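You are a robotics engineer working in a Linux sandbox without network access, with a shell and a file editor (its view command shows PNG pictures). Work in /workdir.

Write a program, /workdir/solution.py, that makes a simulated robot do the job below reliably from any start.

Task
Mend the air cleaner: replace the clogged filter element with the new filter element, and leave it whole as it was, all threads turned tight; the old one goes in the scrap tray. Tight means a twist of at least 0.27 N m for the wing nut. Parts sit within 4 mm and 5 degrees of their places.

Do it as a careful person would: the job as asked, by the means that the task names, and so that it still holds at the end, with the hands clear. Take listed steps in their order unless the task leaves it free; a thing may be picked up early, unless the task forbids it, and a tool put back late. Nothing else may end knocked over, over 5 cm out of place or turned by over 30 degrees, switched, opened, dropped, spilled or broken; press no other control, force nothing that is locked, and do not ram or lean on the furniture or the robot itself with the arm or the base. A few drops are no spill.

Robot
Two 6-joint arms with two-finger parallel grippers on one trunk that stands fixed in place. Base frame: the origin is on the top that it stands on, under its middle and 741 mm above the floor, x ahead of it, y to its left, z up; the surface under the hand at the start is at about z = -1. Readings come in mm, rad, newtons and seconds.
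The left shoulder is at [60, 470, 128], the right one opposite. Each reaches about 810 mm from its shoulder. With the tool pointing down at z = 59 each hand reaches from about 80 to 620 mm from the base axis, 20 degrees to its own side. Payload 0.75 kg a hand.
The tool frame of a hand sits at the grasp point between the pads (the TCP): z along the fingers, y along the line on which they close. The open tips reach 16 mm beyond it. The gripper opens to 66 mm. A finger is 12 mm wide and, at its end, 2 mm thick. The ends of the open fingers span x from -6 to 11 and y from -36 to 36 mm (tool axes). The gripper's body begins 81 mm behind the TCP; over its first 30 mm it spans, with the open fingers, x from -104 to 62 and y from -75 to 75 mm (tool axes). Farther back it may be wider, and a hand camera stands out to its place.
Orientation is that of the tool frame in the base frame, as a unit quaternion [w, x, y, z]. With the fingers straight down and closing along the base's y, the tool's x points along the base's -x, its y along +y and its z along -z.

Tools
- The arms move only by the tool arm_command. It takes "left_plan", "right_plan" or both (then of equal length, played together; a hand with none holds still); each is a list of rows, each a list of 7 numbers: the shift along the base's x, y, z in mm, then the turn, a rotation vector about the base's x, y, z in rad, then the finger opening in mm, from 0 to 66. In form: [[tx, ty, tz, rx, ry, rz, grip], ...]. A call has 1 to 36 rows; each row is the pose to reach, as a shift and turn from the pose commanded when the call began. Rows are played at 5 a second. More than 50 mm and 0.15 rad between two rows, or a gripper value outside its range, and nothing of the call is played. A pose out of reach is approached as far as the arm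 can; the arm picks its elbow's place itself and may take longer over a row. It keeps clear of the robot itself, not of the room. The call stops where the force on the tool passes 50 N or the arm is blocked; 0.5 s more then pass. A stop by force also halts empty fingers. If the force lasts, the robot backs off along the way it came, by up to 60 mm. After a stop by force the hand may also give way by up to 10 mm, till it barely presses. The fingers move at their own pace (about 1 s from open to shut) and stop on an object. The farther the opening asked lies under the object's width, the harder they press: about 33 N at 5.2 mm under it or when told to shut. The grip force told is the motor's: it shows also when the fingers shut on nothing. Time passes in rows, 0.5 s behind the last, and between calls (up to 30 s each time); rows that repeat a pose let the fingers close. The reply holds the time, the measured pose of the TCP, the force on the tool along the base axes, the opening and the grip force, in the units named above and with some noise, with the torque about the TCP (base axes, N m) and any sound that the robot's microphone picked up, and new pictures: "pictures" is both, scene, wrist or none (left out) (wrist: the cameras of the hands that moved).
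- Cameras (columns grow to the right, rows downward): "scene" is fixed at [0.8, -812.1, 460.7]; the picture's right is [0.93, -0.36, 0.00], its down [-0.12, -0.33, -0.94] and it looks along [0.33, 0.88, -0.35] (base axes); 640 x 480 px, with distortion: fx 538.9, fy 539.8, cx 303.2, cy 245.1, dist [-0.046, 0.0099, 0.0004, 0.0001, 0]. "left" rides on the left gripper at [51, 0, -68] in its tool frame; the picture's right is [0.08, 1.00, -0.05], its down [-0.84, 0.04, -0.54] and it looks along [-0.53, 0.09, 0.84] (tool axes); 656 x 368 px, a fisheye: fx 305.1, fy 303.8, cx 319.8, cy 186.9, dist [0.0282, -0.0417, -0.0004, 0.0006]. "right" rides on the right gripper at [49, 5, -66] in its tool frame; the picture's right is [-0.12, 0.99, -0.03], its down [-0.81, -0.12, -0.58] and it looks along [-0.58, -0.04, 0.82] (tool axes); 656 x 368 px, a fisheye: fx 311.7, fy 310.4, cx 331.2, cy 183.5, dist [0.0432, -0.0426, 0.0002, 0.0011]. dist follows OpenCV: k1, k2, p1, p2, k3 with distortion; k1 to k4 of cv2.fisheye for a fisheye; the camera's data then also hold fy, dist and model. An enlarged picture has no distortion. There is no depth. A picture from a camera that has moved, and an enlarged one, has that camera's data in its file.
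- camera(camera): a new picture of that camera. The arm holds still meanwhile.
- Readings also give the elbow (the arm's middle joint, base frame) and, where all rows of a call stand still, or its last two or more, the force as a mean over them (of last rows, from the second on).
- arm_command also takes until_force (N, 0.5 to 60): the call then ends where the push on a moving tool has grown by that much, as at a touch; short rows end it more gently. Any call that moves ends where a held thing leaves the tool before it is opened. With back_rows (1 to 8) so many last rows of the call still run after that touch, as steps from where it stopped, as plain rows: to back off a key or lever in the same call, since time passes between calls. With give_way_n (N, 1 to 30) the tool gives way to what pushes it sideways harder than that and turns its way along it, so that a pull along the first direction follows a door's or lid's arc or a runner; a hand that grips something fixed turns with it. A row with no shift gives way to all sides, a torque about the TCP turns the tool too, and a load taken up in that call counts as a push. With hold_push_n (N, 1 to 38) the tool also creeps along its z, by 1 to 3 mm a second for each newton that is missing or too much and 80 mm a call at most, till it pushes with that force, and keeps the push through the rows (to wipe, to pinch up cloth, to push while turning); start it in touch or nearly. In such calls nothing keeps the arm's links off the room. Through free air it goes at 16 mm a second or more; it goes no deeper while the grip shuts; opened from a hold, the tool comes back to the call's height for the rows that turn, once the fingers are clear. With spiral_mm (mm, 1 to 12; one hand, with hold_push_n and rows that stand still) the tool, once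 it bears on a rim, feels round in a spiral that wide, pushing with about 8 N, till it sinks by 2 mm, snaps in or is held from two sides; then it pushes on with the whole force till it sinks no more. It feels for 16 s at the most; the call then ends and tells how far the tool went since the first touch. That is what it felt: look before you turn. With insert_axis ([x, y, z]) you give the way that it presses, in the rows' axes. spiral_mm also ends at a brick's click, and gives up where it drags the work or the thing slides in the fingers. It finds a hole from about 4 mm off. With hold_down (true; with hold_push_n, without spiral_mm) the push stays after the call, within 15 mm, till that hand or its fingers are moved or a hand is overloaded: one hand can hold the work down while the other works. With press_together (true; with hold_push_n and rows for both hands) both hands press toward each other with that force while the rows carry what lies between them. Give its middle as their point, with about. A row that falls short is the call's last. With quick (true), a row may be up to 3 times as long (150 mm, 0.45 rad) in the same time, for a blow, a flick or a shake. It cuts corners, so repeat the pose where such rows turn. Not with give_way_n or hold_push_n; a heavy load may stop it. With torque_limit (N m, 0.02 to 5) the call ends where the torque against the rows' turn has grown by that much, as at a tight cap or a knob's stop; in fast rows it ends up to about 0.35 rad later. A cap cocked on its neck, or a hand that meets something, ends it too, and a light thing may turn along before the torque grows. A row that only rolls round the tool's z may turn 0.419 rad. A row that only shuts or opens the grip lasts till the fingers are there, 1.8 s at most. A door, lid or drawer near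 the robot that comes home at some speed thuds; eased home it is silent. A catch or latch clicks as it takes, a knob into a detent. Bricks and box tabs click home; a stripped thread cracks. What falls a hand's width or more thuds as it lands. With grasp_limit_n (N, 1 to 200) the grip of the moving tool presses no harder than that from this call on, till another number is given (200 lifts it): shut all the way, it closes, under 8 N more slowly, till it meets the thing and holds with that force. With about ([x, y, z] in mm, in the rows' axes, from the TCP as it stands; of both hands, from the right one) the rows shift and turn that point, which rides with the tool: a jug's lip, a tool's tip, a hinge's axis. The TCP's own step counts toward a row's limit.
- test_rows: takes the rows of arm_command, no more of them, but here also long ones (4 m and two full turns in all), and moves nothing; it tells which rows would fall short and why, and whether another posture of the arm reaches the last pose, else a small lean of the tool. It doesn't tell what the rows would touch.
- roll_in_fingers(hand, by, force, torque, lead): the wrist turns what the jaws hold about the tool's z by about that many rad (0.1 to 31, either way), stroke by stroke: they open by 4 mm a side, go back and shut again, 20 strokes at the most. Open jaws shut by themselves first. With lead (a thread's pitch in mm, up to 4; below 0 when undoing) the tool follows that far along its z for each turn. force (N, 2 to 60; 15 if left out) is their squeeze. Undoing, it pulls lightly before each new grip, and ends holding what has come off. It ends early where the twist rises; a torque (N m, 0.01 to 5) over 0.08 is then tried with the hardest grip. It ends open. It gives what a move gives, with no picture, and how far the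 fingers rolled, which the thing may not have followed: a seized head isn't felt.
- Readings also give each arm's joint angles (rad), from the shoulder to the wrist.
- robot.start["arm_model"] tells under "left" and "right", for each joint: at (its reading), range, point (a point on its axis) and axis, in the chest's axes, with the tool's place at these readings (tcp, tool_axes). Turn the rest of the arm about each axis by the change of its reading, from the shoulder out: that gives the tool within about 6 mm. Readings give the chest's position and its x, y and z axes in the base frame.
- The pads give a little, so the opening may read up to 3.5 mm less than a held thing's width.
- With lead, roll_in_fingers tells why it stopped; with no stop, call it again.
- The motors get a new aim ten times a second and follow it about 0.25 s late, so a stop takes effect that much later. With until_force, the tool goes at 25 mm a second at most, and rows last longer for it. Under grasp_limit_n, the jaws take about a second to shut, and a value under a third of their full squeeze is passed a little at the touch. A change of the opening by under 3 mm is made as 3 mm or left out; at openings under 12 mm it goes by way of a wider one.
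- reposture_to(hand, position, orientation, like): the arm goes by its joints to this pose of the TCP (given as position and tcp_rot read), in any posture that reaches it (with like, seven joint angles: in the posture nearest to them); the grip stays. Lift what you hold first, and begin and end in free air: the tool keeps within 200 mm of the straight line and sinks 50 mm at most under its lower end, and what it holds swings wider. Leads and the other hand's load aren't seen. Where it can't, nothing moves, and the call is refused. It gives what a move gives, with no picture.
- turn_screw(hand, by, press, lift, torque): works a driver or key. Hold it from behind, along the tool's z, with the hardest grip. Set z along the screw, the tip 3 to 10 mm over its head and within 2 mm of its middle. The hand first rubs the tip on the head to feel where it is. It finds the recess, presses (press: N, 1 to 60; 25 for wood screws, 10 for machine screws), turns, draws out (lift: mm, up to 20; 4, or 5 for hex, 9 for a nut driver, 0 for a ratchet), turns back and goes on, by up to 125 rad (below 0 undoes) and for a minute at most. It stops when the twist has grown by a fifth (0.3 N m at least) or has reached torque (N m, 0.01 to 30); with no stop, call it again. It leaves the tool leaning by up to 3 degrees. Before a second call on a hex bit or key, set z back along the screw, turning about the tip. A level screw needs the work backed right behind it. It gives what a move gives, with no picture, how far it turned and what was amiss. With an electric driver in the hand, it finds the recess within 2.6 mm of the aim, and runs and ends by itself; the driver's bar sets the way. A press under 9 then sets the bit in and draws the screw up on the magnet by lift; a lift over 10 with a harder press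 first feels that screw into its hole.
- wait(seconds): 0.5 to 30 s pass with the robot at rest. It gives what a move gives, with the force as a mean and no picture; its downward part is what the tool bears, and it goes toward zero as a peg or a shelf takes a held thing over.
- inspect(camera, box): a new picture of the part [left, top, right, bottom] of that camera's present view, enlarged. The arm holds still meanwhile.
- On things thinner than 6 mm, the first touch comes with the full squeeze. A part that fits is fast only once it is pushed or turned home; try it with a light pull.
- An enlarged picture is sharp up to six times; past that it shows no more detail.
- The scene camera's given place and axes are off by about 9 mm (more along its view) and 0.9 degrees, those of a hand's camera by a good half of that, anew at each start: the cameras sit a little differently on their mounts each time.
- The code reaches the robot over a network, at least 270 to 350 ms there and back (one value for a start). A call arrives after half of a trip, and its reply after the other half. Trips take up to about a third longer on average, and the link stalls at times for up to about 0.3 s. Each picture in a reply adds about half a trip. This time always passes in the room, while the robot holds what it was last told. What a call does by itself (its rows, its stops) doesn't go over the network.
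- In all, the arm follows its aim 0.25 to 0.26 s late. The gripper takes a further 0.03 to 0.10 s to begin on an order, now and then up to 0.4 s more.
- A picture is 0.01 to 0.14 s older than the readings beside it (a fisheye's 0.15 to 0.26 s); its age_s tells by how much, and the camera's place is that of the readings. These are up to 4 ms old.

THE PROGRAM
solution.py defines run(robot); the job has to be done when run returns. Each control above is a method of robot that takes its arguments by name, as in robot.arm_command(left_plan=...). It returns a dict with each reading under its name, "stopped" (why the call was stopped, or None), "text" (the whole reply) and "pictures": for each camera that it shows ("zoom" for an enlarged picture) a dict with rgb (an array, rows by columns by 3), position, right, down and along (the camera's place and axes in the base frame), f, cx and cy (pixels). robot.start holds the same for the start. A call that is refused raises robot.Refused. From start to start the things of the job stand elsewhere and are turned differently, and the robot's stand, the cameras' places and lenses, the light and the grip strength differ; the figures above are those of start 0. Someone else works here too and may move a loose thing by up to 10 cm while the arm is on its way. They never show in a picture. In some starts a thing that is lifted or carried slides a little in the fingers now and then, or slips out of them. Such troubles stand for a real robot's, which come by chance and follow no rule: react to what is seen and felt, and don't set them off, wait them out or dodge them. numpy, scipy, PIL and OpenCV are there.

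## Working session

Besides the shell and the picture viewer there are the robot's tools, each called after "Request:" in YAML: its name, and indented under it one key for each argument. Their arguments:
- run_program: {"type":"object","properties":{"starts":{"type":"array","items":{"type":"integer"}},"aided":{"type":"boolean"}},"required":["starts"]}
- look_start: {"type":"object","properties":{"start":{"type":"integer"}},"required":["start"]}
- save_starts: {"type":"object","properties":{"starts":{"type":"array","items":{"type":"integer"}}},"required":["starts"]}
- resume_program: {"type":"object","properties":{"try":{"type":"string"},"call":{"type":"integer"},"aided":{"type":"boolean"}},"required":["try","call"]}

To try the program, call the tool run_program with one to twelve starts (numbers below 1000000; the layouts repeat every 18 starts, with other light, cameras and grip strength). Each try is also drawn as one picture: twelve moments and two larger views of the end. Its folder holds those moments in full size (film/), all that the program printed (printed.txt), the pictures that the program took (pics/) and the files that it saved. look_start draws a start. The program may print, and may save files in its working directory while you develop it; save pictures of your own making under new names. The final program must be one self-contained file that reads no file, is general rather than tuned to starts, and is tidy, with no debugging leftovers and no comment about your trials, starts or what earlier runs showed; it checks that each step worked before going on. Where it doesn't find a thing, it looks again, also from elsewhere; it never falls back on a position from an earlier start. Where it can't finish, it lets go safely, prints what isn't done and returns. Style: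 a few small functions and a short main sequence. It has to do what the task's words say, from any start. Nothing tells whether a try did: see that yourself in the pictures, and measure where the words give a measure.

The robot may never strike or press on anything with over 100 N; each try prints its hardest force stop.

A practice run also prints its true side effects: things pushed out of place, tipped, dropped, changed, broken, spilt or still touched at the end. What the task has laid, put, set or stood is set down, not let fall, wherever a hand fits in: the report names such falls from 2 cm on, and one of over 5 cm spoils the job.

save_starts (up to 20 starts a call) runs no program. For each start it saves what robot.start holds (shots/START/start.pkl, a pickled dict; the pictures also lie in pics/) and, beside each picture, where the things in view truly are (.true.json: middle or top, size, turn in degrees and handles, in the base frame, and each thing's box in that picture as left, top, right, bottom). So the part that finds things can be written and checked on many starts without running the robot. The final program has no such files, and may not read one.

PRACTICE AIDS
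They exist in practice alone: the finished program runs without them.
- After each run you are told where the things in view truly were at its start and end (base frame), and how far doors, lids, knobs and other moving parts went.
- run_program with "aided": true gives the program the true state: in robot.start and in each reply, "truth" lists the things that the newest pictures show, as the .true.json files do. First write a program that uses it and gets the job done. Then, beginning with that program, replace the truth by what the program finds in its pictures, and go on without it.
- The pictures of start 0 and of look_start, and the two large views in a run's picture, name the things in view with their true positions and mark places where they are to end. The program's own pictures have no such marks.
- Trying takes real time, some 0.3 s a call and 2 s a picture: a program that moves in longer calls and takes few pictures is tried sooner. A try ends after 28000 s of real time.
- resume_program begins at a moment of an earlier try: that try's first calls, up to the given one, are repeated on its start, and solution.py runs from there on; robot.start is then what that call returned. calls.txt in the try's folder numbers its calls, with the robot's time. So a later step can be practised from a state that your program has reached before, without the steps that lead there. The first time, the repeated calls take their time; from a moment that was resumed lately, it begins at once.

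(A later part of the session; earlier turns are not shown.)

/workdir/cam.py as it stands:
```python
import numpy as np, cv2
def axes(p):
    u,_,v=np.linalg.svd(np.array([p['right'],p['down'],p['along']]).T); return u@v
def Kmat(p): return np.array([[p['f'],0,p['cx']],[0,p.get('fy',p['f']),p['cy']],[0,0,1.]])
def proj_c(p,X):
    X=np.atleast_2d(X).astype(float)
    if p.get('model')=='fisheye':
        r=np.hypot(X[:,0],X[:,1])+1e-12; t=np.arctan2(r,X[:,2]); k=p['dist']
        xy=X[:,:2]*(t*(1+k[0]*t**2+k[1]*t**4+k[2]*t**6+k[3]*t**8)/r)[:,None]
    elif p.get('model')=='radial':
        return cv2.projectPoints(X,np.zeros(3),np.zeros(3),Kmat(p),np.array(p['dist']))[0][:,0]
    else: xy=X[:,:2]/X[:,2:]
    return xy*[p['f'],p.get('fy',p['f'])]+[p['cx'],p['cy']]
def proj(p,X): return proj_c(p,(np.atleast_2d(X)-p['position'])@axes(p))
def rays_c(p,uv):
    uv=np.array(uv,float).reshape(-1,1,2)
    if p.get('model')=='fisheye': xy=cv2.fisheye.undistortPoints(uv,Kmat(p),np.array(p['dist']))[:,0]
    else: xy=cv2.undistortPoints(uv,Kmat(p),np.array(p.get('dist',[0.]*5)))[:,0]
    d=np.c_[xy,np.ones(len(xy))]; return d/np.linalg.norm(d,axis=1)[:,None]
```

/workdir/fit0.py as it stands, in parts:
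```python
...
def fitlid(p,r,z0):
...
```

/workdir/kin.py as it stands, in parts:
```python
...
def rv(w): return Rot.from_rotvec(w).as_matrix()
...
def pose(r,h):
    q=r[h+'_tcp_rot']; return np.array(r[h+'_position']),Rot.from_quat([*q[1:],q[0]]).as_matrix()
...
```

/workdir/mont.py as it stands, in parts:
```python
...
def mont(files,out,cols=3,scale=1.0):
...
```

View /tmp/m.jpg

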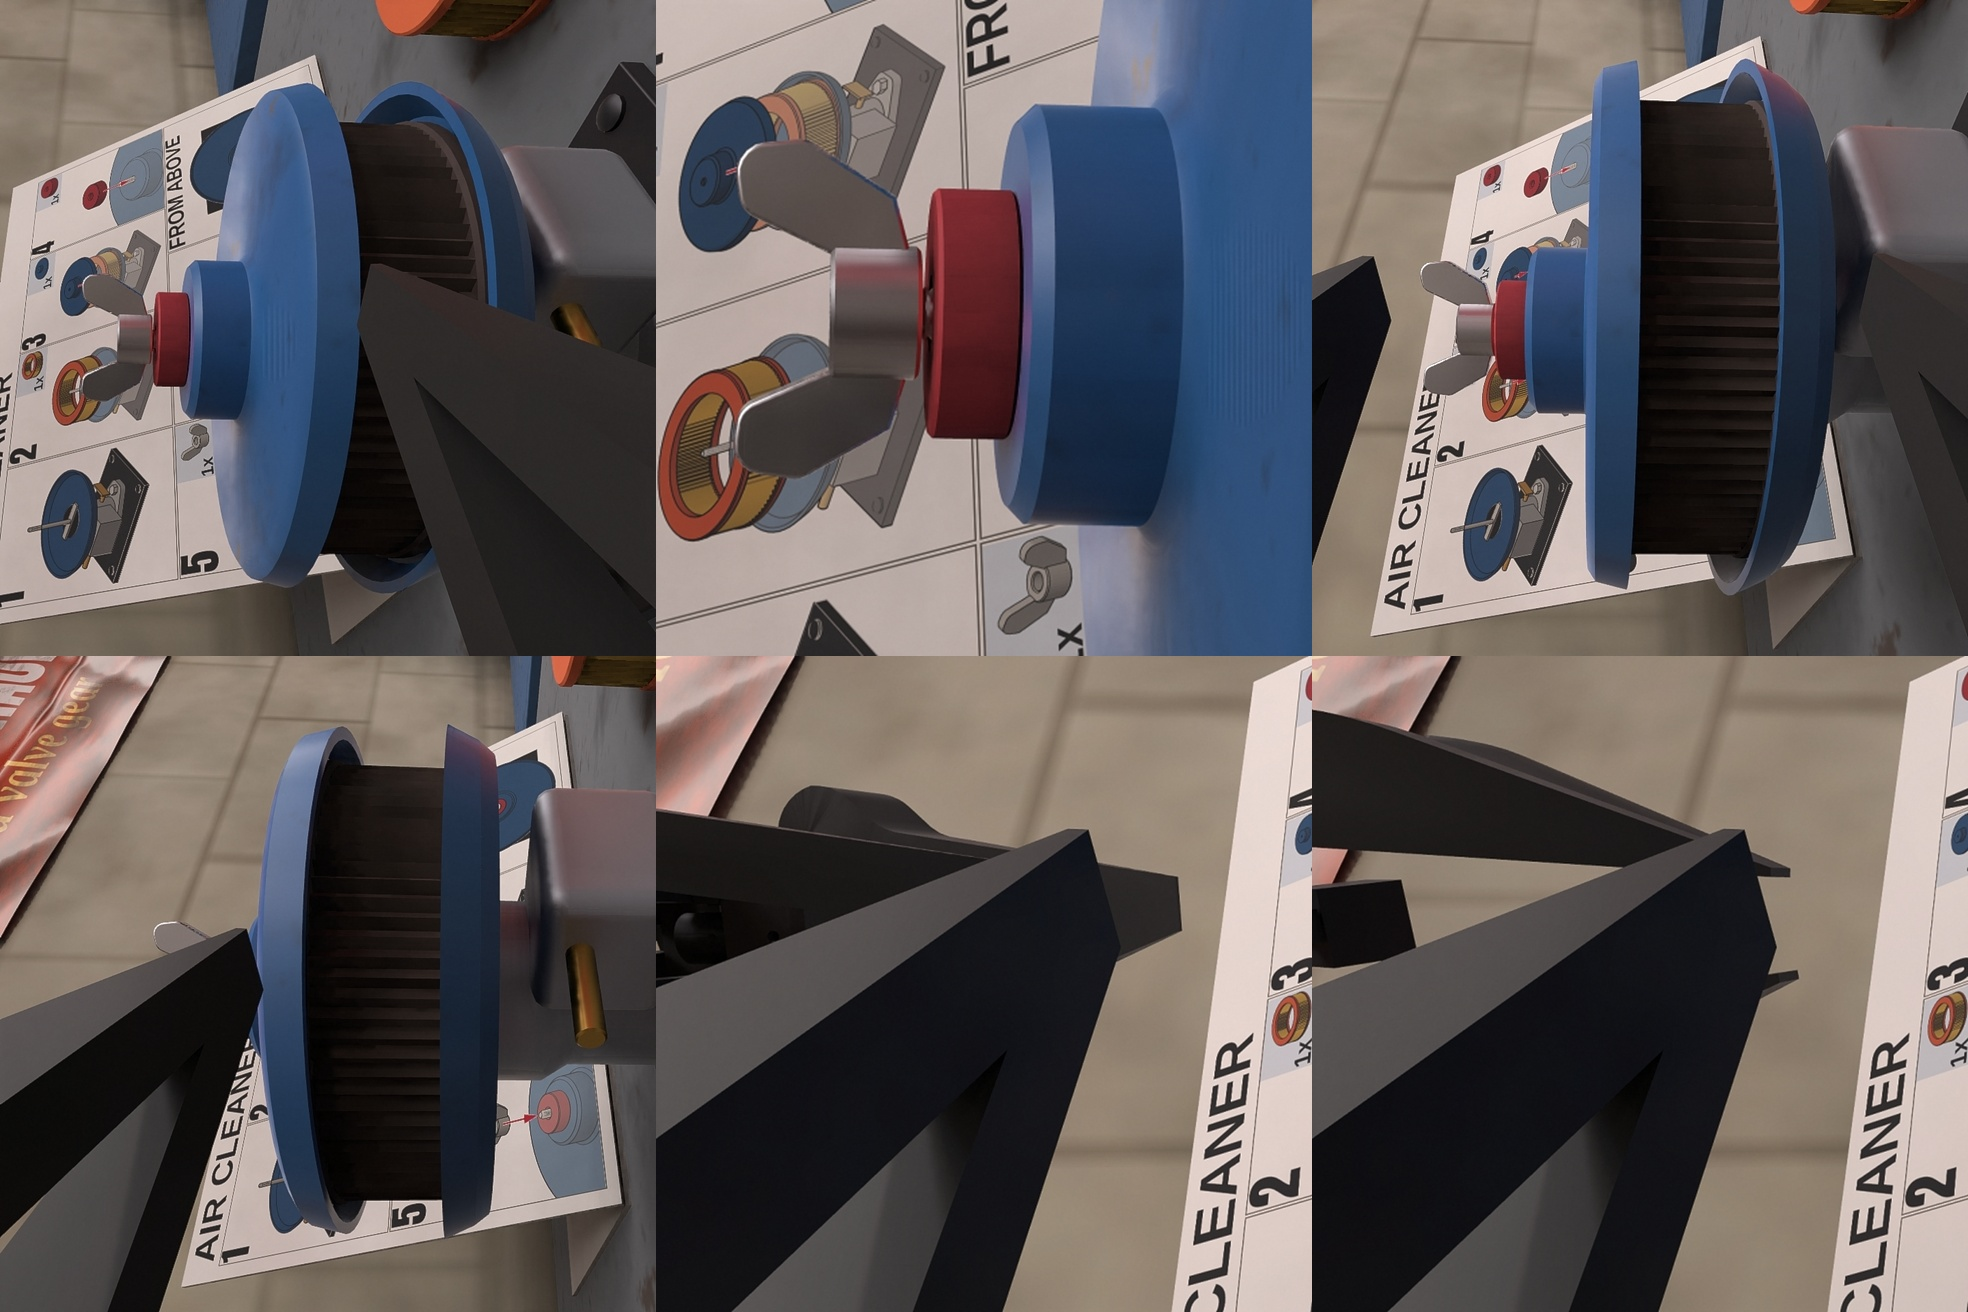

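```bash
cd /workdir
cat > geo.py <<'EOF'
from kin import *; from cam import *
import pickle, mont
from scipy.optimize import least_squares
from scipy.ndimage import map_coordinates, gaussian_filter1d
from fit0 import blue
def search(F,uv,nn,w,signed=True):
    s=np.arange(-w-2,w+2.1,.25); S=uv[:,None]+nn[:,None]*s[None,:,None]
    g=[-gaussian_filter1d(map_coordinates(f,[S[...,1],S[...,0]],order=1,mode='nearest'),3,axis=1,order=1)*4 for f in F]
    g=g[0] if signed else np.sqrt(sum(a*a for a in g))
    k=g.argmax(1); return uv+nn*s[k][:,None],np.where((abs(s[k])<w)&(uv.min(1)>3)&(uv.max(1)<652),g.max(1),0)
def finger(G,g):
    w,t,sx,so,sx2,si,y0=G; P=[];T=[]
    for s in (1,-1):
        A=np.array([w,s*(g/2+y0+t),0]);B=np.array([w,s*(g/2+y0),0]);C=np.array([-w,s*(g/2+y0),0])
        A2=A+np.array([sx,s*so,-1])*22; C2=C+np.array([-sx2,s*si,-1])*22
        for a,b,n in ((A2,A,20),(A,B,3),(B,C,8),(C,C2,20)):
            for u in np.linspace(.25 if n==3 else .12,.75 if n==3 else .88,n): P.append(a+(b-a)*u);T.append(s*(b-a)/np.linalg.norm(b-a))
    return np.array(P)+[0,0,16],np.array(T)
if __name__=='__main__':
    G=np.array([3.7,1.5,.25,.4,.25,.05,0]); S=[]
    for s in (0,9,10,6):
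        st,h,D,V=pickle.load(open(f'runs/005_start{s}/D.pkl','rb')); vs=[]
        for tag,r,w,z in V:
            if w is None:
                p,R=pose(r,h); F=[np.log(cv2.GaussianBlur(z['rgb'].astype(np.float32).sum(2),(0,0),.8)+30)]
                vs.append((z,r[h+'_opening'],R.T@(z['position']-p),R.T@axes(z),F))
        S.append(vs); del V
    def pr(v,G,c):
        z,g,cp,cR,F=v; P,T=finger(G,g); M=rv(c[3:])@cR; uv=proj_c(z,(P-cp-c[:3])@M); t=proj_c(z,(P+T*.01-cp-c[:3])@M)-uv
        nn=np.c_[-t[:,1],t[:,0]]; return uv,nn/np.linalg.norm(nn,axis=1)[:,None]
    C=[]
    for vs in S:
        best=(-1e9,); Fs=[cv2.GaussianBlur(v[4][0],(0,0),4) for v in vs]; PP=[(finger(G,v[1])[0],pr(v,G,np.zeros(6))[1]) for v in vs]
        for c in np.mgrid[-12:13:1.5,-12:13:1.5,-15:16:1.5].reshape(3,-1).T:
            sc=0
            for v,f,(P,nn) in zip(vs,Fs,PP):
                uv=proj_c(v[0],(P-v[2]-c)@v[3]); a=np.clip(uv+5*nn,0,655).astype(int);b=np.clip(uv-5*nn,0,655).astype(int); sc+=np.clip(f[a[:,1],a[:,0]]-f[b[:,1],b[:,0]],-.4,.4).mean()
            if sc>best[0]: best=(sc,c)
        print(best); C.append(np.r_[best[1],0,0,0])
    y=np.r_[G,np.ravel(C)]
    for w in (12,8,5,3,2):
        O=[]
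        for i,vs in enumerate(S):
            for v in vs:
                uv,nn=pr(v,y[:7],y[7+6*i:13+6*i]); E,q=search(v[4],uv,nn,w); O.append((i,v,E,nn,q>.03))
        f=lambda y:np.concatenate([((pr(v,y[:7],y[7+6*i:13+6*i])[0]-E)*nn).sum(1)[ok] for i,v,E,nn,ok in O]+[y[7:].reshape(-1,6)[:,3:].ravel()*30])
        y=least_squares(f,y,loss='cauchy',f_scale=w/4,max_nfev=15).x; print(np.median(abs(f(y))))
    print(y[:7].round(3)); c=y[7:].reshape(-1,6); print(c[:,:3],np.degrees(c[:,3:]),[vs[0][2] for vs in S],[v[1] for v in S[0]])
EOF
python3 geo.py
```

```text
(np.float32(1.0121813), array([-6. , -1.5,  1.5]))
(np.float32(1.1119599), array([ 1.5, -3. , -6. ]))
(np.float32(1.0921841), array([-6. , -1.5,  1.5]))
(np.float32(1.1203698), array([-4.5, -3. ,  7.5]))
2.310168366183707
1.043949567396044
1.1197272942787864
0.688004513121187
0.33350658802948896
[ 4.42  3.85  0.44 -0.37 -0.15 -0.    0.15]
[[-6.92 -1.46  2.  ]
 [ 0.6  -0.28 -6.32]
 [-3.86 -1.21  2.05]
 [-4.98 -3.01  8.04]] [[-2.62 -1.46  5.61]
 [-0.69  1.28  0.91]
 [-1.11 -0.29  1.02]
 [-0.64  0.08 -1.24]] [array([ 49.32,   4.68, -66.09]), array([ 48.81,  -7.06, -63.12]), array([ 51.39,   0.52, -64.09]), array([ 52.07,  -7.66, -64.8 ])] [66.0, 40.0, 15.0]
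```

```bash
cd /workdir && python3 - <<'EOF'
import re
s=open('geo.py').read()
s=s.replace("[y[7:].reshape(-1,6)[:,3:].ravel()*30])","[y[7:].reshape(-1,6)[:,3:].ravel()*30,(y-y0)/np.r_[1,1,.1,.1,.1,.1,.3,np.tile([1,1,1,.005,.005,.005],4)]*w/4])").replace("        O=[]\n","        O=[]; y0=y.copy()\n").replace("loss='cauchy',f_scale=w/4,max_nfev=15","loss='soft_l1',f_scale=w/4,max_nfev=15,x_scale='jac'").replace("(12,8,5,3,2)","(14,14,10,8,5,3,2,2)")
s+='''
    ims=[]
    for i,v,E,nn,ok in O:
        im=cv2.convertScaleAbs(v[0]['rgb'][...,::-1],alpha=1.6)
        for u in pr(v,y[:7],y[7+6*i:13+6*i])[0]: cv2.circle(im,tuple(u.round().astype(int)),1,(0,255,0),-1)
        ims.append(im[230:530])
    mont.mont(ims[:6],'/tmp/m.jpg',3)
'''
open('geo.py','w').write(s)
EOF
python3 geo.py
```

```text
(np.float32(1.0121813), array([-6. , -1.5,  1.5]))
(np.float32(1.1119599), array([ 1.5, -3. , -6. ]))
(np.float32(1.0921841), array([-6. , -1.5,  1.5]))
(np.float32(1.1203698), array([-4.5, -3. ,  7.5]))
2.758722921243566
3.5244814751965183
1.9832593523074196
1.3502893491133212
0.685905063337804
0.39947790594028654
0.29101164041550137
0.24292304054938452
[ 5.35 -0.77  0.43 -0.13  0.56  0.24 -1.69]
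[[-12.36  -6.53   9.33]
 [  2.57   0.32  -5.95]
 [ -7.37  -0.66   7.39]
 [ -3.77  -2.34  10.46]] [[-0.18  2.4  -2.45]
 [ 0.01 -0.19  0.66]
 [-0.32 -0.43  0.32]
 [-0.95 -0.76  0.74]] [array([ 49.32,   4.68, -66.09]), array([ 48.81,  -7.06, -63.12]), array([ 51.39,   0.52, -64.09]), array([ 52.07,  -7.66, -64.8 ])] [66.0, 40.0, 15.0]
```

View /tmp/m.jpg

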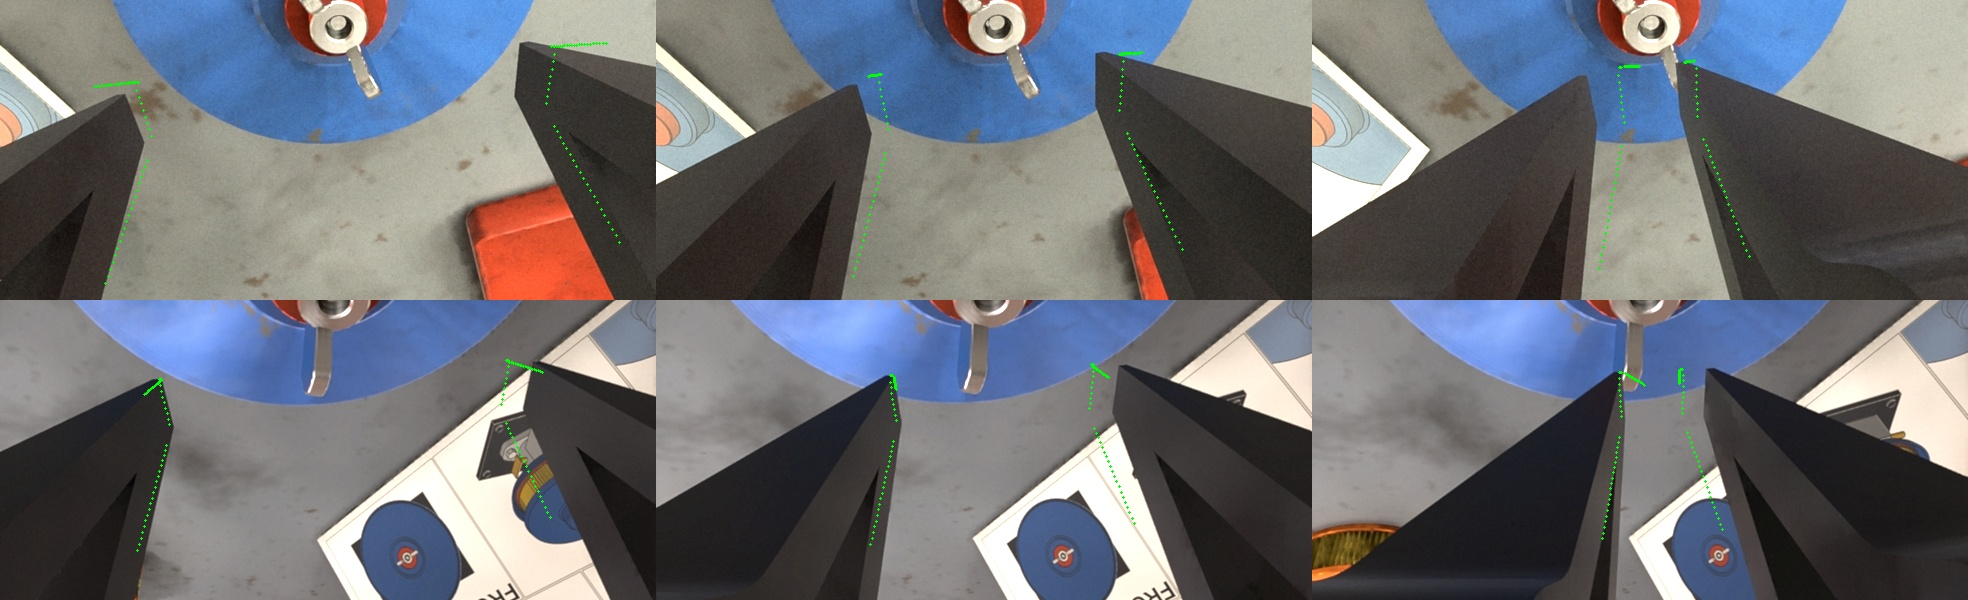

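```bash
cd /workdir && sed -i 's/E,q=search(v\[4\],uv,nn,w)/E,q=search([-v[4][0]],uv,nn,w)/; s/(14,14,10,8,5,3,2,2)/(14,14,10,8,5,3,2,2,2,2,2,2)/; s/ims\[:6\]/ims[:6:2]/' geo.py && python3 geo.py | tail -10
```

```text
0.2551773066764805
0.25449623462569776
[ 4.96  1.57  0.17  0.5   0.38  0.1  -0.09]
[[-6.41  0.59  2.49]
 [ 0.9  -1.27 -5.65]
 [-6.91 -0.76  4.24]
 [-5.54 -4.32  8.39]] [[ 0.51  0.56  0.67]
 [ 0.62  0.49  0.53]
 [ 0.13  0.03  0.6 ]
 [-0.41  0.4  -0.47]] [array([ 49.32,   4.68, -66.09]), array([ 48.81,  -7.06, -63.12]), array([ 51.39,   0.52, -64.09]), array([ 52.07,  -7.66, -64.8 ])] [66.0, 40.0, 15.0]
```

View /tmp/m.jpg

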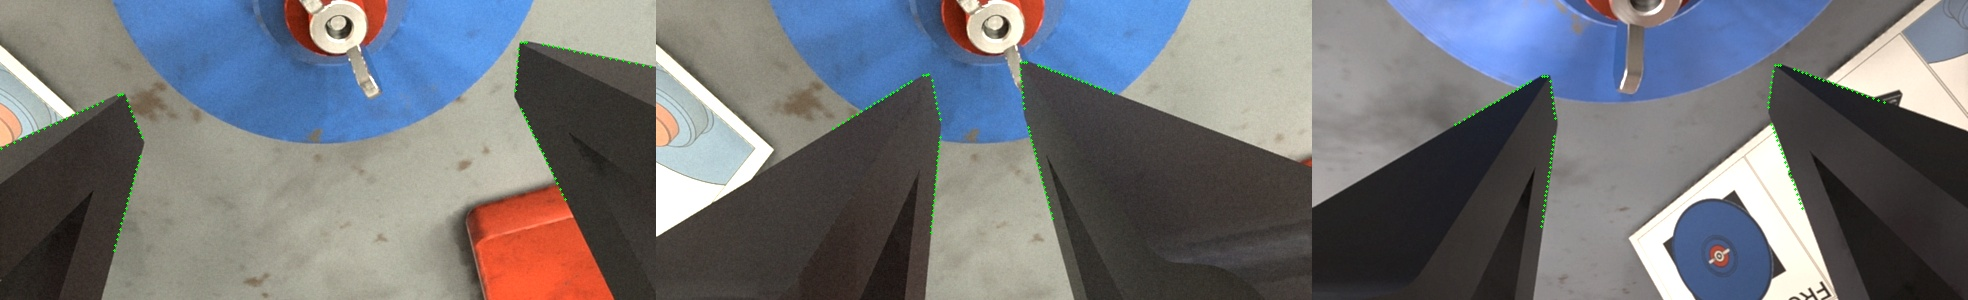

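```bash
cd /workdir
cat > geo2.py <<'EOF'
from geo import *
from fit0 import fitlid
k=145.3/124
N=['pan_lo','pan','rim','skirt','boss_lo','boss_hi','boss_top','w_lo','w_hi','hub_lo','hub_hi']
G=np.array([[57,66],[62.5,77],[62,100],[60,109],[20,112],[20,122.5],[18.5,124],[12,124.4],[12,131.6],[6,133.2],[6,141.8]],float)
A=np.linspace(0,2*np.pi,120,endpoint=False); U=np.c_[np.cos(A),np.sin(A),0*A]
def circ(x,G): return x[:3]+(k*(U[None]*G[:,0,None,None]+(G[:,1,None,None]-100)*[0,0,1]))@rv([x[3],x[4],0]).T
def vis(p,x,G):
    R=rv([x[3],x[4],0]); c=(p['position']-x[:3])@R/k+[0,0,100]; P=U[None]*G[:,0,None,None]+G[:,1,None,None]*[0,0,1]
    d=c-P; d/=np.linalg.norm(d,axis=2)[...,None]; S=P[:,:,None]+d[:,:,None]*np.r_[.3,1:140:1.][None,None,:,None]
    prof=[(0,65.9),G[0],G[1],(54,G[1,1]+.01),(54,G[2,1]-.01),*G[2:7],(12,G[6,1]+.01),G[8],(6,G[8,1]+.01),G[10],(0,G[10,1]+.01)]; prof=np.array(prof)
    return ~(np.hypot(S[...,0],S[...,1])<np.interp(S[...,2],prof[:,1],prof[:,0])-.03).any(2)
views=[]
st,V=pickle.load(open('runs/006_start10/D.pkl','rb'))
for i,(u,v,d) in {0:(275,336,0),2:(325,324,0),4:(340,323,0)}.items():
    views.append([V[i][3],np.array([277,-77,115,0,0.])])
zoom=V[1][3]
st,h,D,V=pickle.load(open('runs/005_start10/D.pkl','rb'))
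for i in (0,2,5,43,45,48,51,54,57,60): views.append([V[i][3],fitlid(V[i][3],72,115)[0]])
del V
def feats(p):
    f=np.log(cv2.GaussianBlur(p['rgb'].astype(np.float32),(0,0),.7)+20); return [f[...,i] for i in range(3)]
def pr(p,x,G):
    uv=proj(p,circ(x,G).reshape(-1,3)).reshape(len(G),-1,2); t=np.roll(uv,-1,1)-np.roll(uv,1,1); nn=t[...,::-1]*[1,-1]
    return uv.reshape(-1,2),(nn/np.linalg.norm(nn,axis=2)[...,None]).reshape(-1,2)
def step(w,free):
    global G
    n=G.size; H=np.zeros((n+5*len(views),)*2); b=np.zeros(len(H)); rs=[]
    for i,(p,x) in enumerate(views):
        uv,nn=pr(p,x,G); E,q=search(feats(p),uv,nn,w,False); ok=vis(p,x,G).ravel()&(q>.04)
        r=((E-uv)*nn).sum(1); wt=ok/(1+(r/(w/5))**2); Jm=np.zeros((len(r),len(H)))
        for j in range(5): Jm[:,n+5*i+j]=((pr(p,x+np.eye(5)[j]*1e-4,G)[0]-uv)*nn).sum(1)*1e4
        if free:
            for j in range(n): Jm[:,j]=((pr(p,x,G+np.eye(n)[j].reshape(-1,2)*1e-4)[0]-uv)*nn).sum(1)*1e4
        H+=Jm.T@(Jm*wt[:,None]); b+=Jm.T@(wt*r); rs.append(np.median(abs(r[ok])))
    reg=np.ones(len(H)); reg[[4,5]]=1e9
    d=np.linalg.solve(H+np.diag(reg),b); G=G+d[:n].reshape(-1,2)
    for i,v in enumerate(views): v[1]=v[1]+d[n+5*i:n+5*i+5]
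    return np.array(rs)
top=views[3:]; views=views[:3]
for w in (40,40,30,30,20,20,15,15,10,10,8,6): r=step(w,False)
views+=[[zoom,views[0][1].copy()]]+top
for w in (10,8,6,6): r=step(w,False)
for w in (8,6,6,5,4,4,3,3,2,2,2): r=step(w,True)
print(r); print(dict(zip(N,G.round(2).tolist())))
ims=[]
for p,x in views[:4]+views[-2:]:
    im=p['rgb'][...,::-1].copy()
    for u in pr(p,x,G)[0][vis(p,x,G).ravel()][::2]: cv2.circle(im,tuple(u.round().astype(int)),1,(0,255,0),-1)
    ims.append(im)
mont.mont(ims,'/tmp/m.jpg',3,.8)
EOF
python3 geo2.py
```

```text
[0.25 0.25 0.25 0.25 0.75 0.75 0.75 0.25 0.5  1.   0.75 0.75 0.75 0.5 ]
{'pan_lo': [57.98, 66.15], 'pan': [62.1, 76.92], 'rim': [62.0, 100.0], 'skirt': [60.39, 108.61], 'boss_lo': [20.16, 110.62], 'boss_hi': [20.38, 121.99], 'boss_top': [18.77, 123.81], 'w_lo': [12.02, 123.89], 'w_hi': [12.24, 131.21], 'hub_lo': [6.23, 132.84], 'hub_hi': [6.06, 141.53]}
```

View /tmp/m.jpg

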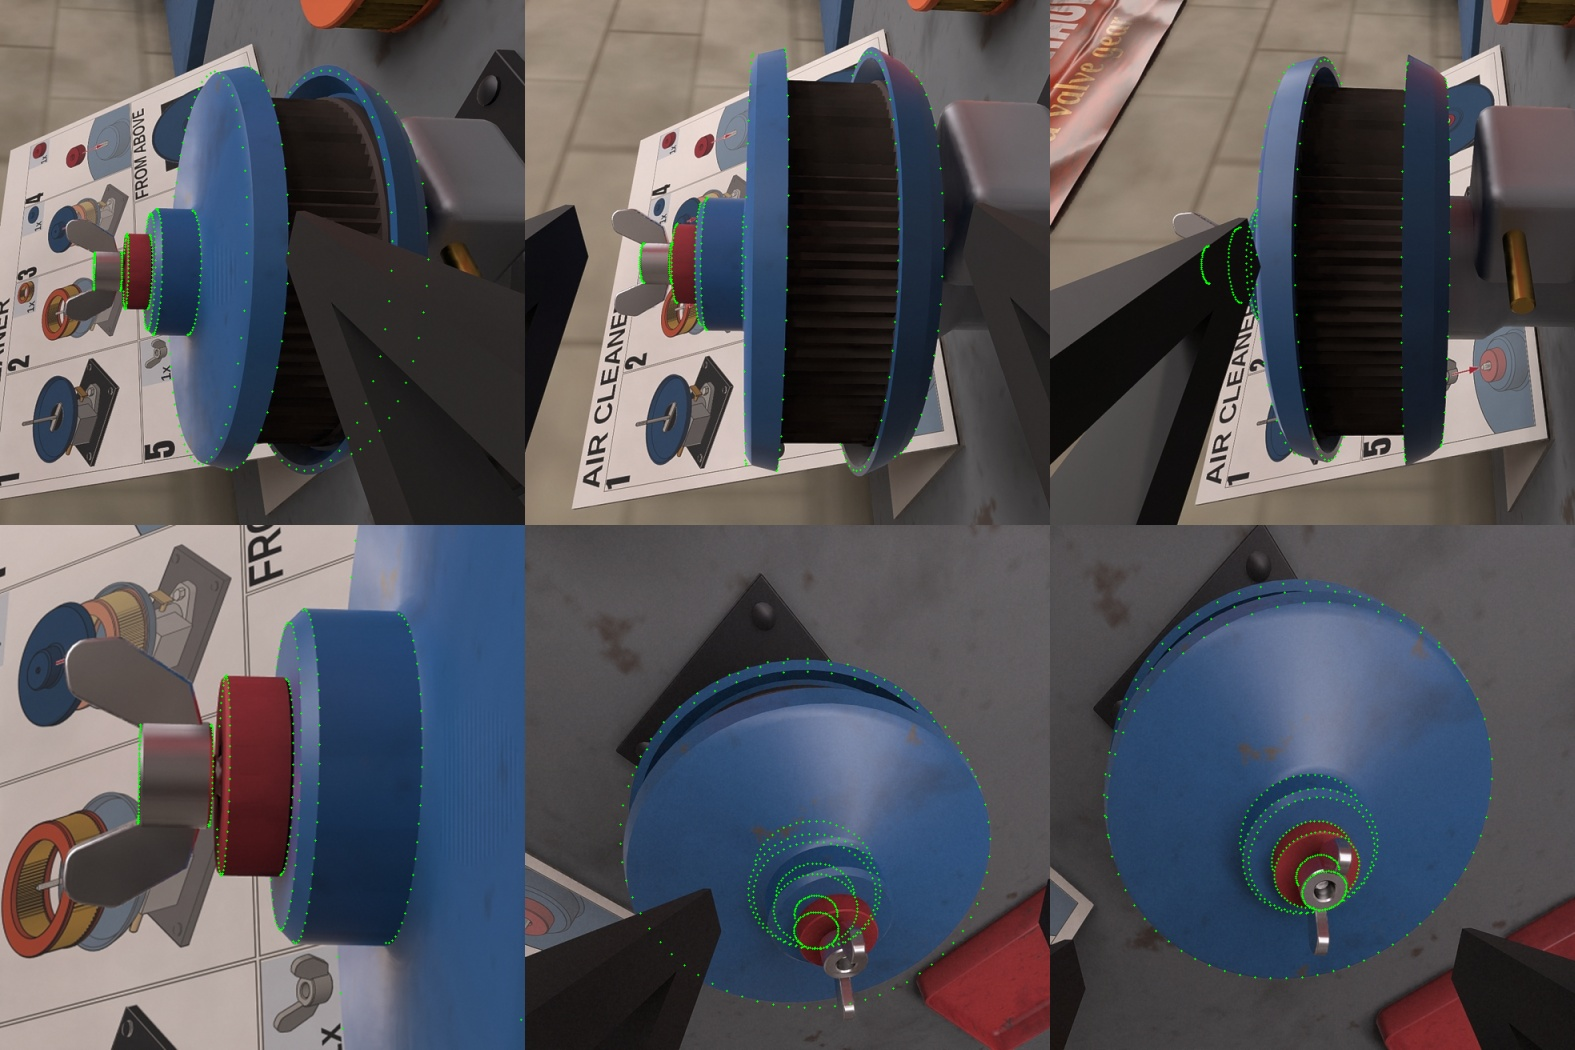

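```bash
cd /workdir
mkdir -p src && cat > src/a_base.py <<'EOF'
"""Replace the filter element of the air cleaner.

Lengths are in mm and angles in rad. The parts' shapes are given in design units; the
factor from those to mm is measured at each start, together with the arms' own errors.
"""
import cv2
import numpy as np
from scipy.ndimage import gaussian_filter1d, map_coordinates
from scipy.optimize import least_squares
from scipy.spatial.transform import Rotation

UP = np.array([0.0, 0.0, 1.0])
DOWN = np.diag([-1.0, 1.0, -1.0])


class Trouble(Exception):
    """A step did not work."""


# ---------------------------------------------------------------- geometry

def turn(vector):
    return cv2.Rodrigues(np.asarray(vector, float))[0]


def turn_of(matrix):
    return Rotation.from_matrix(matrix).as_rotvec()


def rot_y(angle):
    c, s = np.cos(angle), np.sin(angle)
    return np.array([[c, 0, s], [0, 1, 0], [-s, 0, c]])


def rot_z(angle):
    c, s = np.cos(angle), np.sin(angle)
    return np.array([[c, -s, 0], [s, c, 0], [0, 0, 1]])


def length(vector):
    return np.linalg.norm(vector, axis=-1)


def unit(vector):
    return vector / (length(vector)[..., None] + 1e-12)


def flat_distance(a, b):
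    return length(np.asarray(a)[..., :2] - np.asarray(b)[..., :2])


def bearing(vector):
    return np.arctan2(vector[1], vector[0])


def wrap(angle, period=2 * np.pi):
    return (angle + period / 2) % period - period / 2


class Pose:
    """A rigid placement: place p and axes R."""

    def __init__(self, p=(0, 0, 0), R=np.eye(3)):
        self.p, self.R = np.array(p, float), np.array(R, float)

    def __matmul__(self, other):
        return Pose(self.p + self.R @ other.p, self.R @ other.R)

    def __call__(self, points):
        return self.p + np.asarray(points, float) @ self.R.T

    def inverse(self):
        return Pose(-self.R.T @ self.p, self.R.T)

    def shifted(self, shift):
        return Pose(self.p + shift, self.R)

    def raised(self, height):
        return self.shifted(UP * height)

    def nudged(self, step):
        return Pose(self.p + step[:3], turn(step[3:]) @ self.R)

    def step_to(self, other):
        return np.r_[other.p - self.p, turn_of(other.R @ self.R.T)]

    @property
    def tilt(self):
        return np.arccos(np.clip(self.R[2, 2], -1, 1))

    @property
    def yaw(self):
        return bearing(self.R[:, 0])

EOF
cat > src/b_see.py <<'EOF'

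# ---------------------------------------------------------------- pictures

class View:
    """A picture together with the pose of the camera that took it."""

    def __init__(self, picture, pose=None):
        self.rgb = picture["rgb"]
        self.focal = np.array([picture["f"], picture.get("fy", picture["f"])])
        self.middle = np.array([picture["cx"], picture["cy"]])
        self.model, self.dist = picture.get("model"), picture.get("dist")
        self.pose = pose or told_pose(picture)
        self.size = np.array(self.rgb.shape[1::-1])
        self.features = {}

    def project(self, points):
        local = (np.asarray(points, float) - self.pose.p) @ self.pose.R
        side = length(local[..., :2]) + 1e-9
        if self.model == "fisheye":
            t = np.minimum(np.arctan2(side, local[..., 2]), 1.4)
            out = t * (1 + sum(k * t ** (2 * i + 2) for i, k in enumerate(self.dist)))
        else:
            out = side / np.maximum(local[..., 2], 0.1 * side)
            if self.model == "radial":
                square = np.minimum(out, 1.0) ** 2
                out = out * (1 + self.dist[0] * square + self.dist[1] * square ** 2)
        return local[..., :2] * (out / side)[..., None] * self.focal + self.middle

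    def shows(self, pixels, margin=3):
        inside = ((pixels >= margin) & (pixels < self.size - 1 - margin)).all(-1)
        if self.model == "fisheye":
            inside &= length(pixels - self.middle) < 1.05 * self.focal[0]
        return inside

    def feature(self, name):
        """A map that is high on things of the named look."""
        if name not in self.features:
            r, g, b = cv2.split(cv2.GaussianBlur(self.rgb.astype(np.float32), (0, 0), 0.8))
            self.features[name] = FEATURES[name](r, g, b)
        return self.features[name]

    def sample(self, name, pixels):
        return sample(self.feature(name), pixels)


FEATURES = {
    "blue": lambda r, g, b: (b - r) / (b + r + 30),
    "red": lambda r, g, b: (r - np.maximum(g, b)) / (r + np.maximum(g, b) + 30),
    "dark": lambda r, g, b: -0.5 * np.log(r + g + b + 30),
}


def told_pose(picture):
    axes = np.array([picture["right"], picture["down"], picture["along"]]).T
    return Pose(picture["position"], Rotation.from_matrix(axes).as_matrix())


def sample(image, pixels):
    return map_coordinates(image, [pixels[..., 1], pixels[..., 0]], order=1, mode="nearest")


class Outline:
    """Points on a thing's edges, with the way along each edge and the way out of the thing."""

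    def __init__(self, points, along, out, feature, hull=False):
        self.points, self.along, self.out = points, along, out
        self.feature, self.hull = feature, hull

    def seen(self, view, pose):
        """The points that can show, their pixels and their outward normals in the picture."""
        pixels = view.project(pose(self.points))
        tangent = view.project(pose(self.points + 0.01 * self.along)) - pixels
        normal = unit(tangent[:, ::-1] * [1, -1])
        keep = view.shows(pixels)
        if self.hull:
            out = pixels - pixels.mean(0)
            corners = cv2.convexHull(pixels.astype(np.float32), returnPoints=False)[:, 0]
            keep &= np.isin(np.arange(len(pixels)), corners)
        else:
            out = view.project(pose(self.points + 0.01 * self.out)) - pixels
        normal *= np.where((normal * out).sum(1) < 0, -1, 1)[:, None]
        return self.points[keep], pixels[keep], normal[keep]


def circles(profile, feature, scale=1.0, hull=True, count=96):
    """Outline of coaxial circles given as (radius, height); a negative radius is a bore."""
    angle = np.linspace(0, 2 * np.pi, count, endpoint=False)
    radial = np.c_[np.cos(angle), np.sin(angle), 0 * angle]
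    points = np.vstack([radial * abs(r) + UP * z for r, z in profile]) * scale
    out = np.vstack([radial * np.sign(r) for r, _ in profile])
    return Outline(points, np.cross(UP, out), out, feature, hull)


def lines(segments, feature, scale=1.0, spacing=0.8):
    """Outline of straight edges given as (start, end, way out)."""
    points, along, out = [], [], []
    for start, end, way in segments:
        start, end = np.array(start, float), np.array(end, float)
        count = max(2, int(length(end - start) / spacing))
        for share in np.linspace(0, 1, count + 2)[1:-1]:
            points.append(start + (end - start) * share)
            along.append(unit(end - start))
            out.append(way)
    return Outline(np.array(points) * scale, np.array(along), np.array(out, float), feature)


def find_edges(view, feature, pixels, normals, reach):
    """Along each normal, the offset and the strength of the feature's steepest fall."""
    offsets = np.arange(-reach - 2, reach + 2.01, 0.5)
    spots = pixels[:, None] + normals[:, None] * offsets[:, None]
    fall = -2 * gaussian_filter1d(view.sample(feature, spots), 1.6, axis=1, order=1)
    best = np.clip((fall * (1 - 0.4 * (offsets / offsets[-1]) ** 2)).argmax(1), 1, len(offsets) - 2)
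    before, peak, after = (fall[np.arange(len(best)), best + i] for i in (-1, 0, 1))
    fine = np.clip((before - after) / (2 * np.minimum(before - 2 * peak + after, -1e-9)), -1, 1)
    offset = offsets[best] + 0.5 * fine
    return offset, np.where(abs(offset) < reach, peak, 0)


class Fit:
    """A pose found in pictures, the share of the outline that matched, and its information."""

    def __init__(self, pose, match, information):
        self.pose, self.match, self.information = pose, match, information


def fit_outlines(views, outlines, guess, spread, reaches=(24, 16, 10, 6, 4, 3, 3)):
    """Move the guess till the outlines lie on edges; spread tells how far it may be off."""
    pose, prior = guess, np.diag(1 / np.asarray(spread, float) ** 2)
    for reach in reaches:
        slopes, misses, found = [], [], []
        for view in views:
            for outline in outlines:
                points, pixels, normals = outline.seen(view, pose)
                offset, strength = find_edges(view, outline.feature, pixels, normals, reach)
                moved = [view.project(pose.nudged(1e-4 * e)(points)) - pixels for e in np.eye(6)]
                slopes.append(1e4 * (np.array(moved) * normals).sum(2).T)
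                misses.append(offset)
                found.append(strength > 0.015)
        slopes, misses, found = np.vstack(slopes), np.hstack(misses), np.hstack(found)
        step, back = np.zeros(6), pose.step_to(guess)
        for width in reach * np.array([1, 0.5, 0.3, 0.2, 0.15, 0.15]):
            weight = found / (1 + ((misses - slopes @ step) / (2 * width)) ** 2) ** 2 / (5 * width) ** 2
            information = slopes.T @ (slopes * weight[:, None])
            step = np.linalg.solve(information + prior, slopes.T @ (weight * misses) + prior @ back)
        pose = pose.nudged(step)
    matched = found & (abs(misses - slopes @ step) < 1.2)
    return Fit(pose, matched.sum() / max(len(matched), 30), information)

EOF
cat > src/c_kin.py <<'EOF'

# ---------------------------------------------------------------- arms

UPPER_ARM, FOREARM, HAND, ELBOW_SET = 305.85, 300.0, 199.8, 0.196


def forward(shoulder, q):
    """Pose of the tool for six joint angles."""
    base = rot_z(q[0])
    forearm = base @ rot_y(q[1] + q[2])
    tool = forearm @ rot_z(q[3]) @ rot_y(q[4]) @ rot_z(q[5])
    elbow = shoulder + UPPER_ARM * (base @ rot_y(q[1] + ELBOW_SET))[:, 2]
    return Pose(elbow + FOREARM * forearm[:, 2] + HAND * tool[:, 2], tool)


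def inverse(shoulder, pose):
    """Joint angles, elbow up, for a pose of the tool; out of reach, the arm is stretched."""
    wrist = pose.p - HAND * pose.R[:, 2] - shoulder
    cosine = (wrist @ wrist - UPPER_ARM ** 2 - FOREARM ** 2) / (2 * UPPER_ARM * FOREARM)
    bend = np.arccos(np.clip(cosine, -1, 1))
    upper = np.arctan2(length(wrist[:2]), wrist[2])
    upper -= np.arctan2(FOREARM * np.sin(bend), UPPER_ARM + FOREARM * np.cos(bend))
    m = (rot_z(bearing(wrist)) @ rot_y(upper + bend)).T @ pose.R
    return np.array([bearing(wrist), upper - ELBOW_SET, bend + ELBOW_SET, np.arctan2(m[1, 2], m[0, 2]),
                     np.arccos(np.clip(m[2, 2], -1, 1)), np.arctan2(m[2, 1], -m[2, 0])])


def levers(q):
    """Lever of the hand's weight about each joint, in m."""
    forearm = rot_y(q[1] + q[2])
    pitch = forearm @ rot_z(q[3])
    weight = pitch @ rot_y(q[4]) @ rot_z(q[5]) @ [-10.0, 0.0, 90.0]
    pull = np.array([-weight[1], weight[0], 0.0])
    elbow = weight[0] + FOREARM * forearm[0, 2]
    shoulder = elbow + UPPER_ARM * np.sin(q[1] + ELBOW_SET)
    return np.array([0, shoulder, elbow, pull @ forearm[:, 2], pull @ pitch[:, 1], 0]) / 1000

EOF
cat src/[a-c]_*.py > lib.py; cat > fit2.py <<'EOF'
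from lib import *
import pickle, os
np.set_printoptions(precision=2,suppress=True,linewidth=200)
CL=[(57,67),(61.1,77.8),(61,100.5),(59.4,109)]; WA=[(12,124.3),(12,131.7)]
def rd(r,h):
    q=r[h+'_tcp_rot']; return Pose(r[h+'_position'],Rotation.from_quat([*q[1:],q[0]]).as_matrix())
if not os.path.exists('/tmp/obs.pkl'):
  ALL=[]
  for s in (0,9,10,6):
    st,h,D,V=pickle.load(open(f'runs/005_start{s}/D.pkl','rb'))
    lid={t['name']:t for t in st['truth']}['air cleaner lid']; k=lid['size'][0]/124; c=np.array([*lid['centre'][:2],lid['foot_top_z'][1]]); O=[]
    sh=np.array([60,470 if h=='left' else -470,128.])
    outs=[circles(np.array(CL)-[0,124],'blue',k),circles(np.array(WA)-[0,124],'red',k,count=32)]
    for tag,r,w,z in V:
        if w is None: continue
        v=View(z); f=fit_outlines([v],outs,Pose(c),[15,15,15,.05,.05,1e-3],(60,40,24,16,10,6,4,3,3))
        T=rd(r,h); O.append((inverse(sh,T),T.inverse()@v.pose,v.pose.inverse()@f.pose,f.match,tag))
    print(np.array([o[3] for o in O])); ALL.append((s,h,sh,c,O))
  pickle.dump(ALL,open('/tmp/obs.pkl','wb'))
for s,h,sh,c,O in pickle.load(open('/tmp/obs.pkl','rb')):
    O=[o for o in O if o[3]>.6]
    def res(y,full=False):
        o=[]
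        for q,M,L,_,_ in O:
            W=forward(sh,q+y[:6]+np.r_[0,y[15:19],0]*levers(q))@M.nudged(y[6:12])@Pose(L.p*(1+y[19]),L.R)
            o.append(np.r_[W.p-c-y[12:15],np.degrees(W.R[:2,2])])
        o=np.array(o)
        return o if full else np.r_[(o/.2).ravel(),y/np.r_[[.03]*6,[4]*3,[.008]*3,[.5]*3,.02,.03,.3,.3,.003]]
    y=least_squares(res,np.zeros(20),loss='soft_l1',x_scale='jac').x; o=res(y,True)
    print(s,h,len(O),'off',np.degrees(y[:6]),'cam',y[6:9],np.degrees(y[9:12]),'c',y[12:15],'flex',y[15:19]*1000,round(y[19],4),'rms',o.std(0),'last',o[-18:].std(0))
    if s==10: print(np.c_[[levers(k[0])[3:5]*1000 for k in O[-18:]],o[-18:]])
EOF
python3 fit2.py
```

```text
[0.85 0.86 0.85 0.86 0.85 0.76 0.77 0.8  0.83 0.8  0.68 0.8  0.84 0.81 0.83 0.88 0.81 0.84 0.86 0.8  0.83 0.89 0.81 0.8  0.83 0.9  0.88 0.79 0.77 0.81 0.84 0.85 0.81 0.88 0.84 0.89 0.87 0.84 0.86
 0.45 0.72 0.8  0.66 0.53 0.93 0.67 0.64 0.81 0.56 0.76 0.82 0.66 0.71 0.81 0.63 0.59 0.8  0.63 0.66 0.74 0.55 0.9  0.84]
[0.79 0.69 0.8  0.67 0.75 0.74 0.87 0.73 0.76 0.75 0.74 0.74 0.78 0.84 0.8  0.82 0.79 0.86 0.86 0.83 0.82 0.85 0.84 0.85 0.84 0.83 0.82 0.82 0.81 0.8  0.84 0.85 0.82 0.81 0.82 0.84 0.82 0.79 0.83
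 0.5  0.57 0.68 0.63 0.81 0.83 0.65 0.73 0.94 0.57 0.49 0.7  0.58 0.76 0.85 0.57 0.58 0.81 0.69 0.92 0.84 0.48 0.55 0.7 ]
[0.83 0.91 0.8  0.92 0.82 0.78 0.9  0.77 0.82 0.82 0.72 0.82 0.83 0.8  0.8  0.78 0.92 0.92 0.92 0.91 0.77 0.81 0.8  0.91 0.83 0.84 0.77 0.79 0.73 0.75 0.79 0.77 0.78 0.81 0.89 0.88 0.77 0.79 0.77
 0.39 0.66 0.86 0.63 0.44 0.93 0.62 0.66 0.9  0.54 0.7  0.8  0.57 0.69 0.71 0.61 0.64 0.82 0.7  0.6  0.8  0.51 0.92 0.84]
[0.81 0.83 0.74 0.83 0.84 0.8  0.85 0.8  0.84 0.83 0.79 0.84 0.83 0.81 0.83 0.86 0.88 0.86 0.86 0.85 0.88 0.92 0.93 0.95 0.94 0.91 0.87 0.88 0.84 0.84 0.88 0.86 0.88 0.89 0.92 0.91 0.88 0.82 0.84
 0.6  0.57 0.63 0.63 0.83 0.89 0.61 0.62 0.77 0.54 0.56 0.87 0.71 0.75 0.86 0.49 0.67 0.88 0.75 0.88 0.84 0.57 0.56 0.83]
0 right 58 off [-1.04  0.03 -2.12  1.32  2.16  0.61] cam [-1.63 -0.69  4.23] [ 0.05 -0.18  0.06] c [-0.34 -0.57  1.25] flex [-9.2  82.36 71.57 19.53] 0.0235 rms [0.27 0.35 0.75 0.25 0.34] last [0.45 0.54 1.16 0.37 0.42]
9 left 54 off [-0.7   0.25 -0.04  1.88 -0.07  2.45] cam [ 5.48 -2.28 -3.66] [ 0.41 -0.14  0.14] c [-0.16  0.27  0.18] flex [-10.4   -6.4   26.12 114.88] 0.0267 rms [0.19 0.24 0.52 0.17 0.21] last [0.27 0.38 0.82 0.26 0.3 ]
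10 right 57 off [-1.38 -0.02 -1.01  2.66  1.47  1.19] cam [-2.29 -1.19  1.33] [ 0.05 -0.33  0.11] c [-0.08 -0.11  4.72] flex [  -5.43   51.63 -126.72 -198.31] 0.0213 rms [0.21 0.31 0.66 0.21 0.22] last [0.33 0.51 1.08 0.3  0.29]
[[ -0.46  15.44   0.02   0.49   0.32   0.25   0.12]
 [  2.51   4.08   0.12   0.05  -0.23   0.64   0.18]
 [ 19.61  18.68  -0.61  -0.94   2.76   0.63   0.58]
 [ 22.69   0.09   0.21   0.06   1.04   0.43  -0.28]
 [  8.85  29.35  -0.57  -0.88   2.5    0.24   0.93]
 [ -1.49  22.78   0.25   0.42   0.27  -0.04   0.16]
 [  2.48  11.65   0.25  -0.07   0.11   0.07   0.1 ]
 [ 17.77  15.77  -0.36  -0.17   1.23   0.81   0.15]
 [ 13.81   4.57   0.28  -0.21  -0.42   0.14   0.12]
 [-29.03  18.17  -0.04   0.07  -0.41  -0.21   0.13]
 [-23.46   8.1   -0.43   0.38  -1.44   0.25   0.02]
 [-19.55  26.22  -0.69  -1.59   2.03   0.17   0.83]
 [ -9.3   20.51   0.31   0.02  -0.22   0.19   0.16]
 [-12.92   9.15   0.23   0.07  -0.43   0.23  -0.05]
 [ -6.37  24.37   0.21   0.14  -0.13  -0.25   0.17]
 [ -9.84   5.42  -0.13  -0.22  -0.2   -0.34   0.19]
 [ 25.15  26.71  -0.11  -0.18   0.34   0.31   0.08]
 [ 21.07  15.9    0.05   0.11  -0.26   0.03   0.05]]
6 left 56 off [-0.36 -0.6   0.75 -0.3  -1.64 -1.56] cam [-0.51 -3.1   7.94] [ 0.2  -0.22 -0.04] c [ 0.42 -2.58  1.25] flex [ -1.21 -14.26 -28.45  40.46] 0.0223 rms [0.24 0.37 0.67 0.2  0.25] last [0.35 0.62 1.13 0.28 0.37]
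```

```bash
cd /workdir && cat > dbg.py <<'EOF'
from lib import *
import pickle, mont
np.set_printoptions(precision=2,suppress=True,linewidth=200)
def overlay(v,outs,pose,im=None,gain=1.3):
    if im is None: im=cv2.convertScaleAbs(v.rgb[...,::-1],alpha=gain)
    for o in outs:
        P,uv,n=o.seen(v,pose); off,st=find_edges(v,o.feature,uv,n,6)
        for u,nn,d,s in zip(uv,n,off,st):
            cv2.circle(im,tuple(u.round().astype(int)),1,(0,255,0) if s>.015 and abs(d)<1.2 else (0,0,255),-1)
            if s>.015: cv2.line(im,tuple(u.round().astype(int)),tuple((u+8*d*nn).round().astype(int)),(0,255,255))
    return im
EOF
python3 -c "
from dbg import *
CL=[(57,67),(61.1,77.8),(61,100.5),(59.4,109)]; WA=[(12,124.3),(12,131.7)]
st,h,D,V=pickle.load(open(f'runs/005_start10/D.pkl','rb'));k=145/124
outs=[circles(np.array(CL)-[0,124],'blue',k),circles(np.array(WA)-[0,124],'red',k,count=32)]
V=[v for v in V if v[2] is not None];ims=[]
for i in (39,43,60):
    v=View(V[i][3]); f=fit_outlines([v],outs,Pose([277,-77,143]),[15,15,15,.05,.05,1e-3],(60,40,24,16,10,6,4,3,3)); ims.append(overlay(v,outs,f.pose)); print(v.focal,v.middle)
mont.mont(ims,'/tmp/m.jpg',3)
"
```

```text
[729.4 729.4] [379.8 501.5]
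[615.1 615.1] [234.6 557.9]
[484.8 484.8] [118.3 534.3]
```

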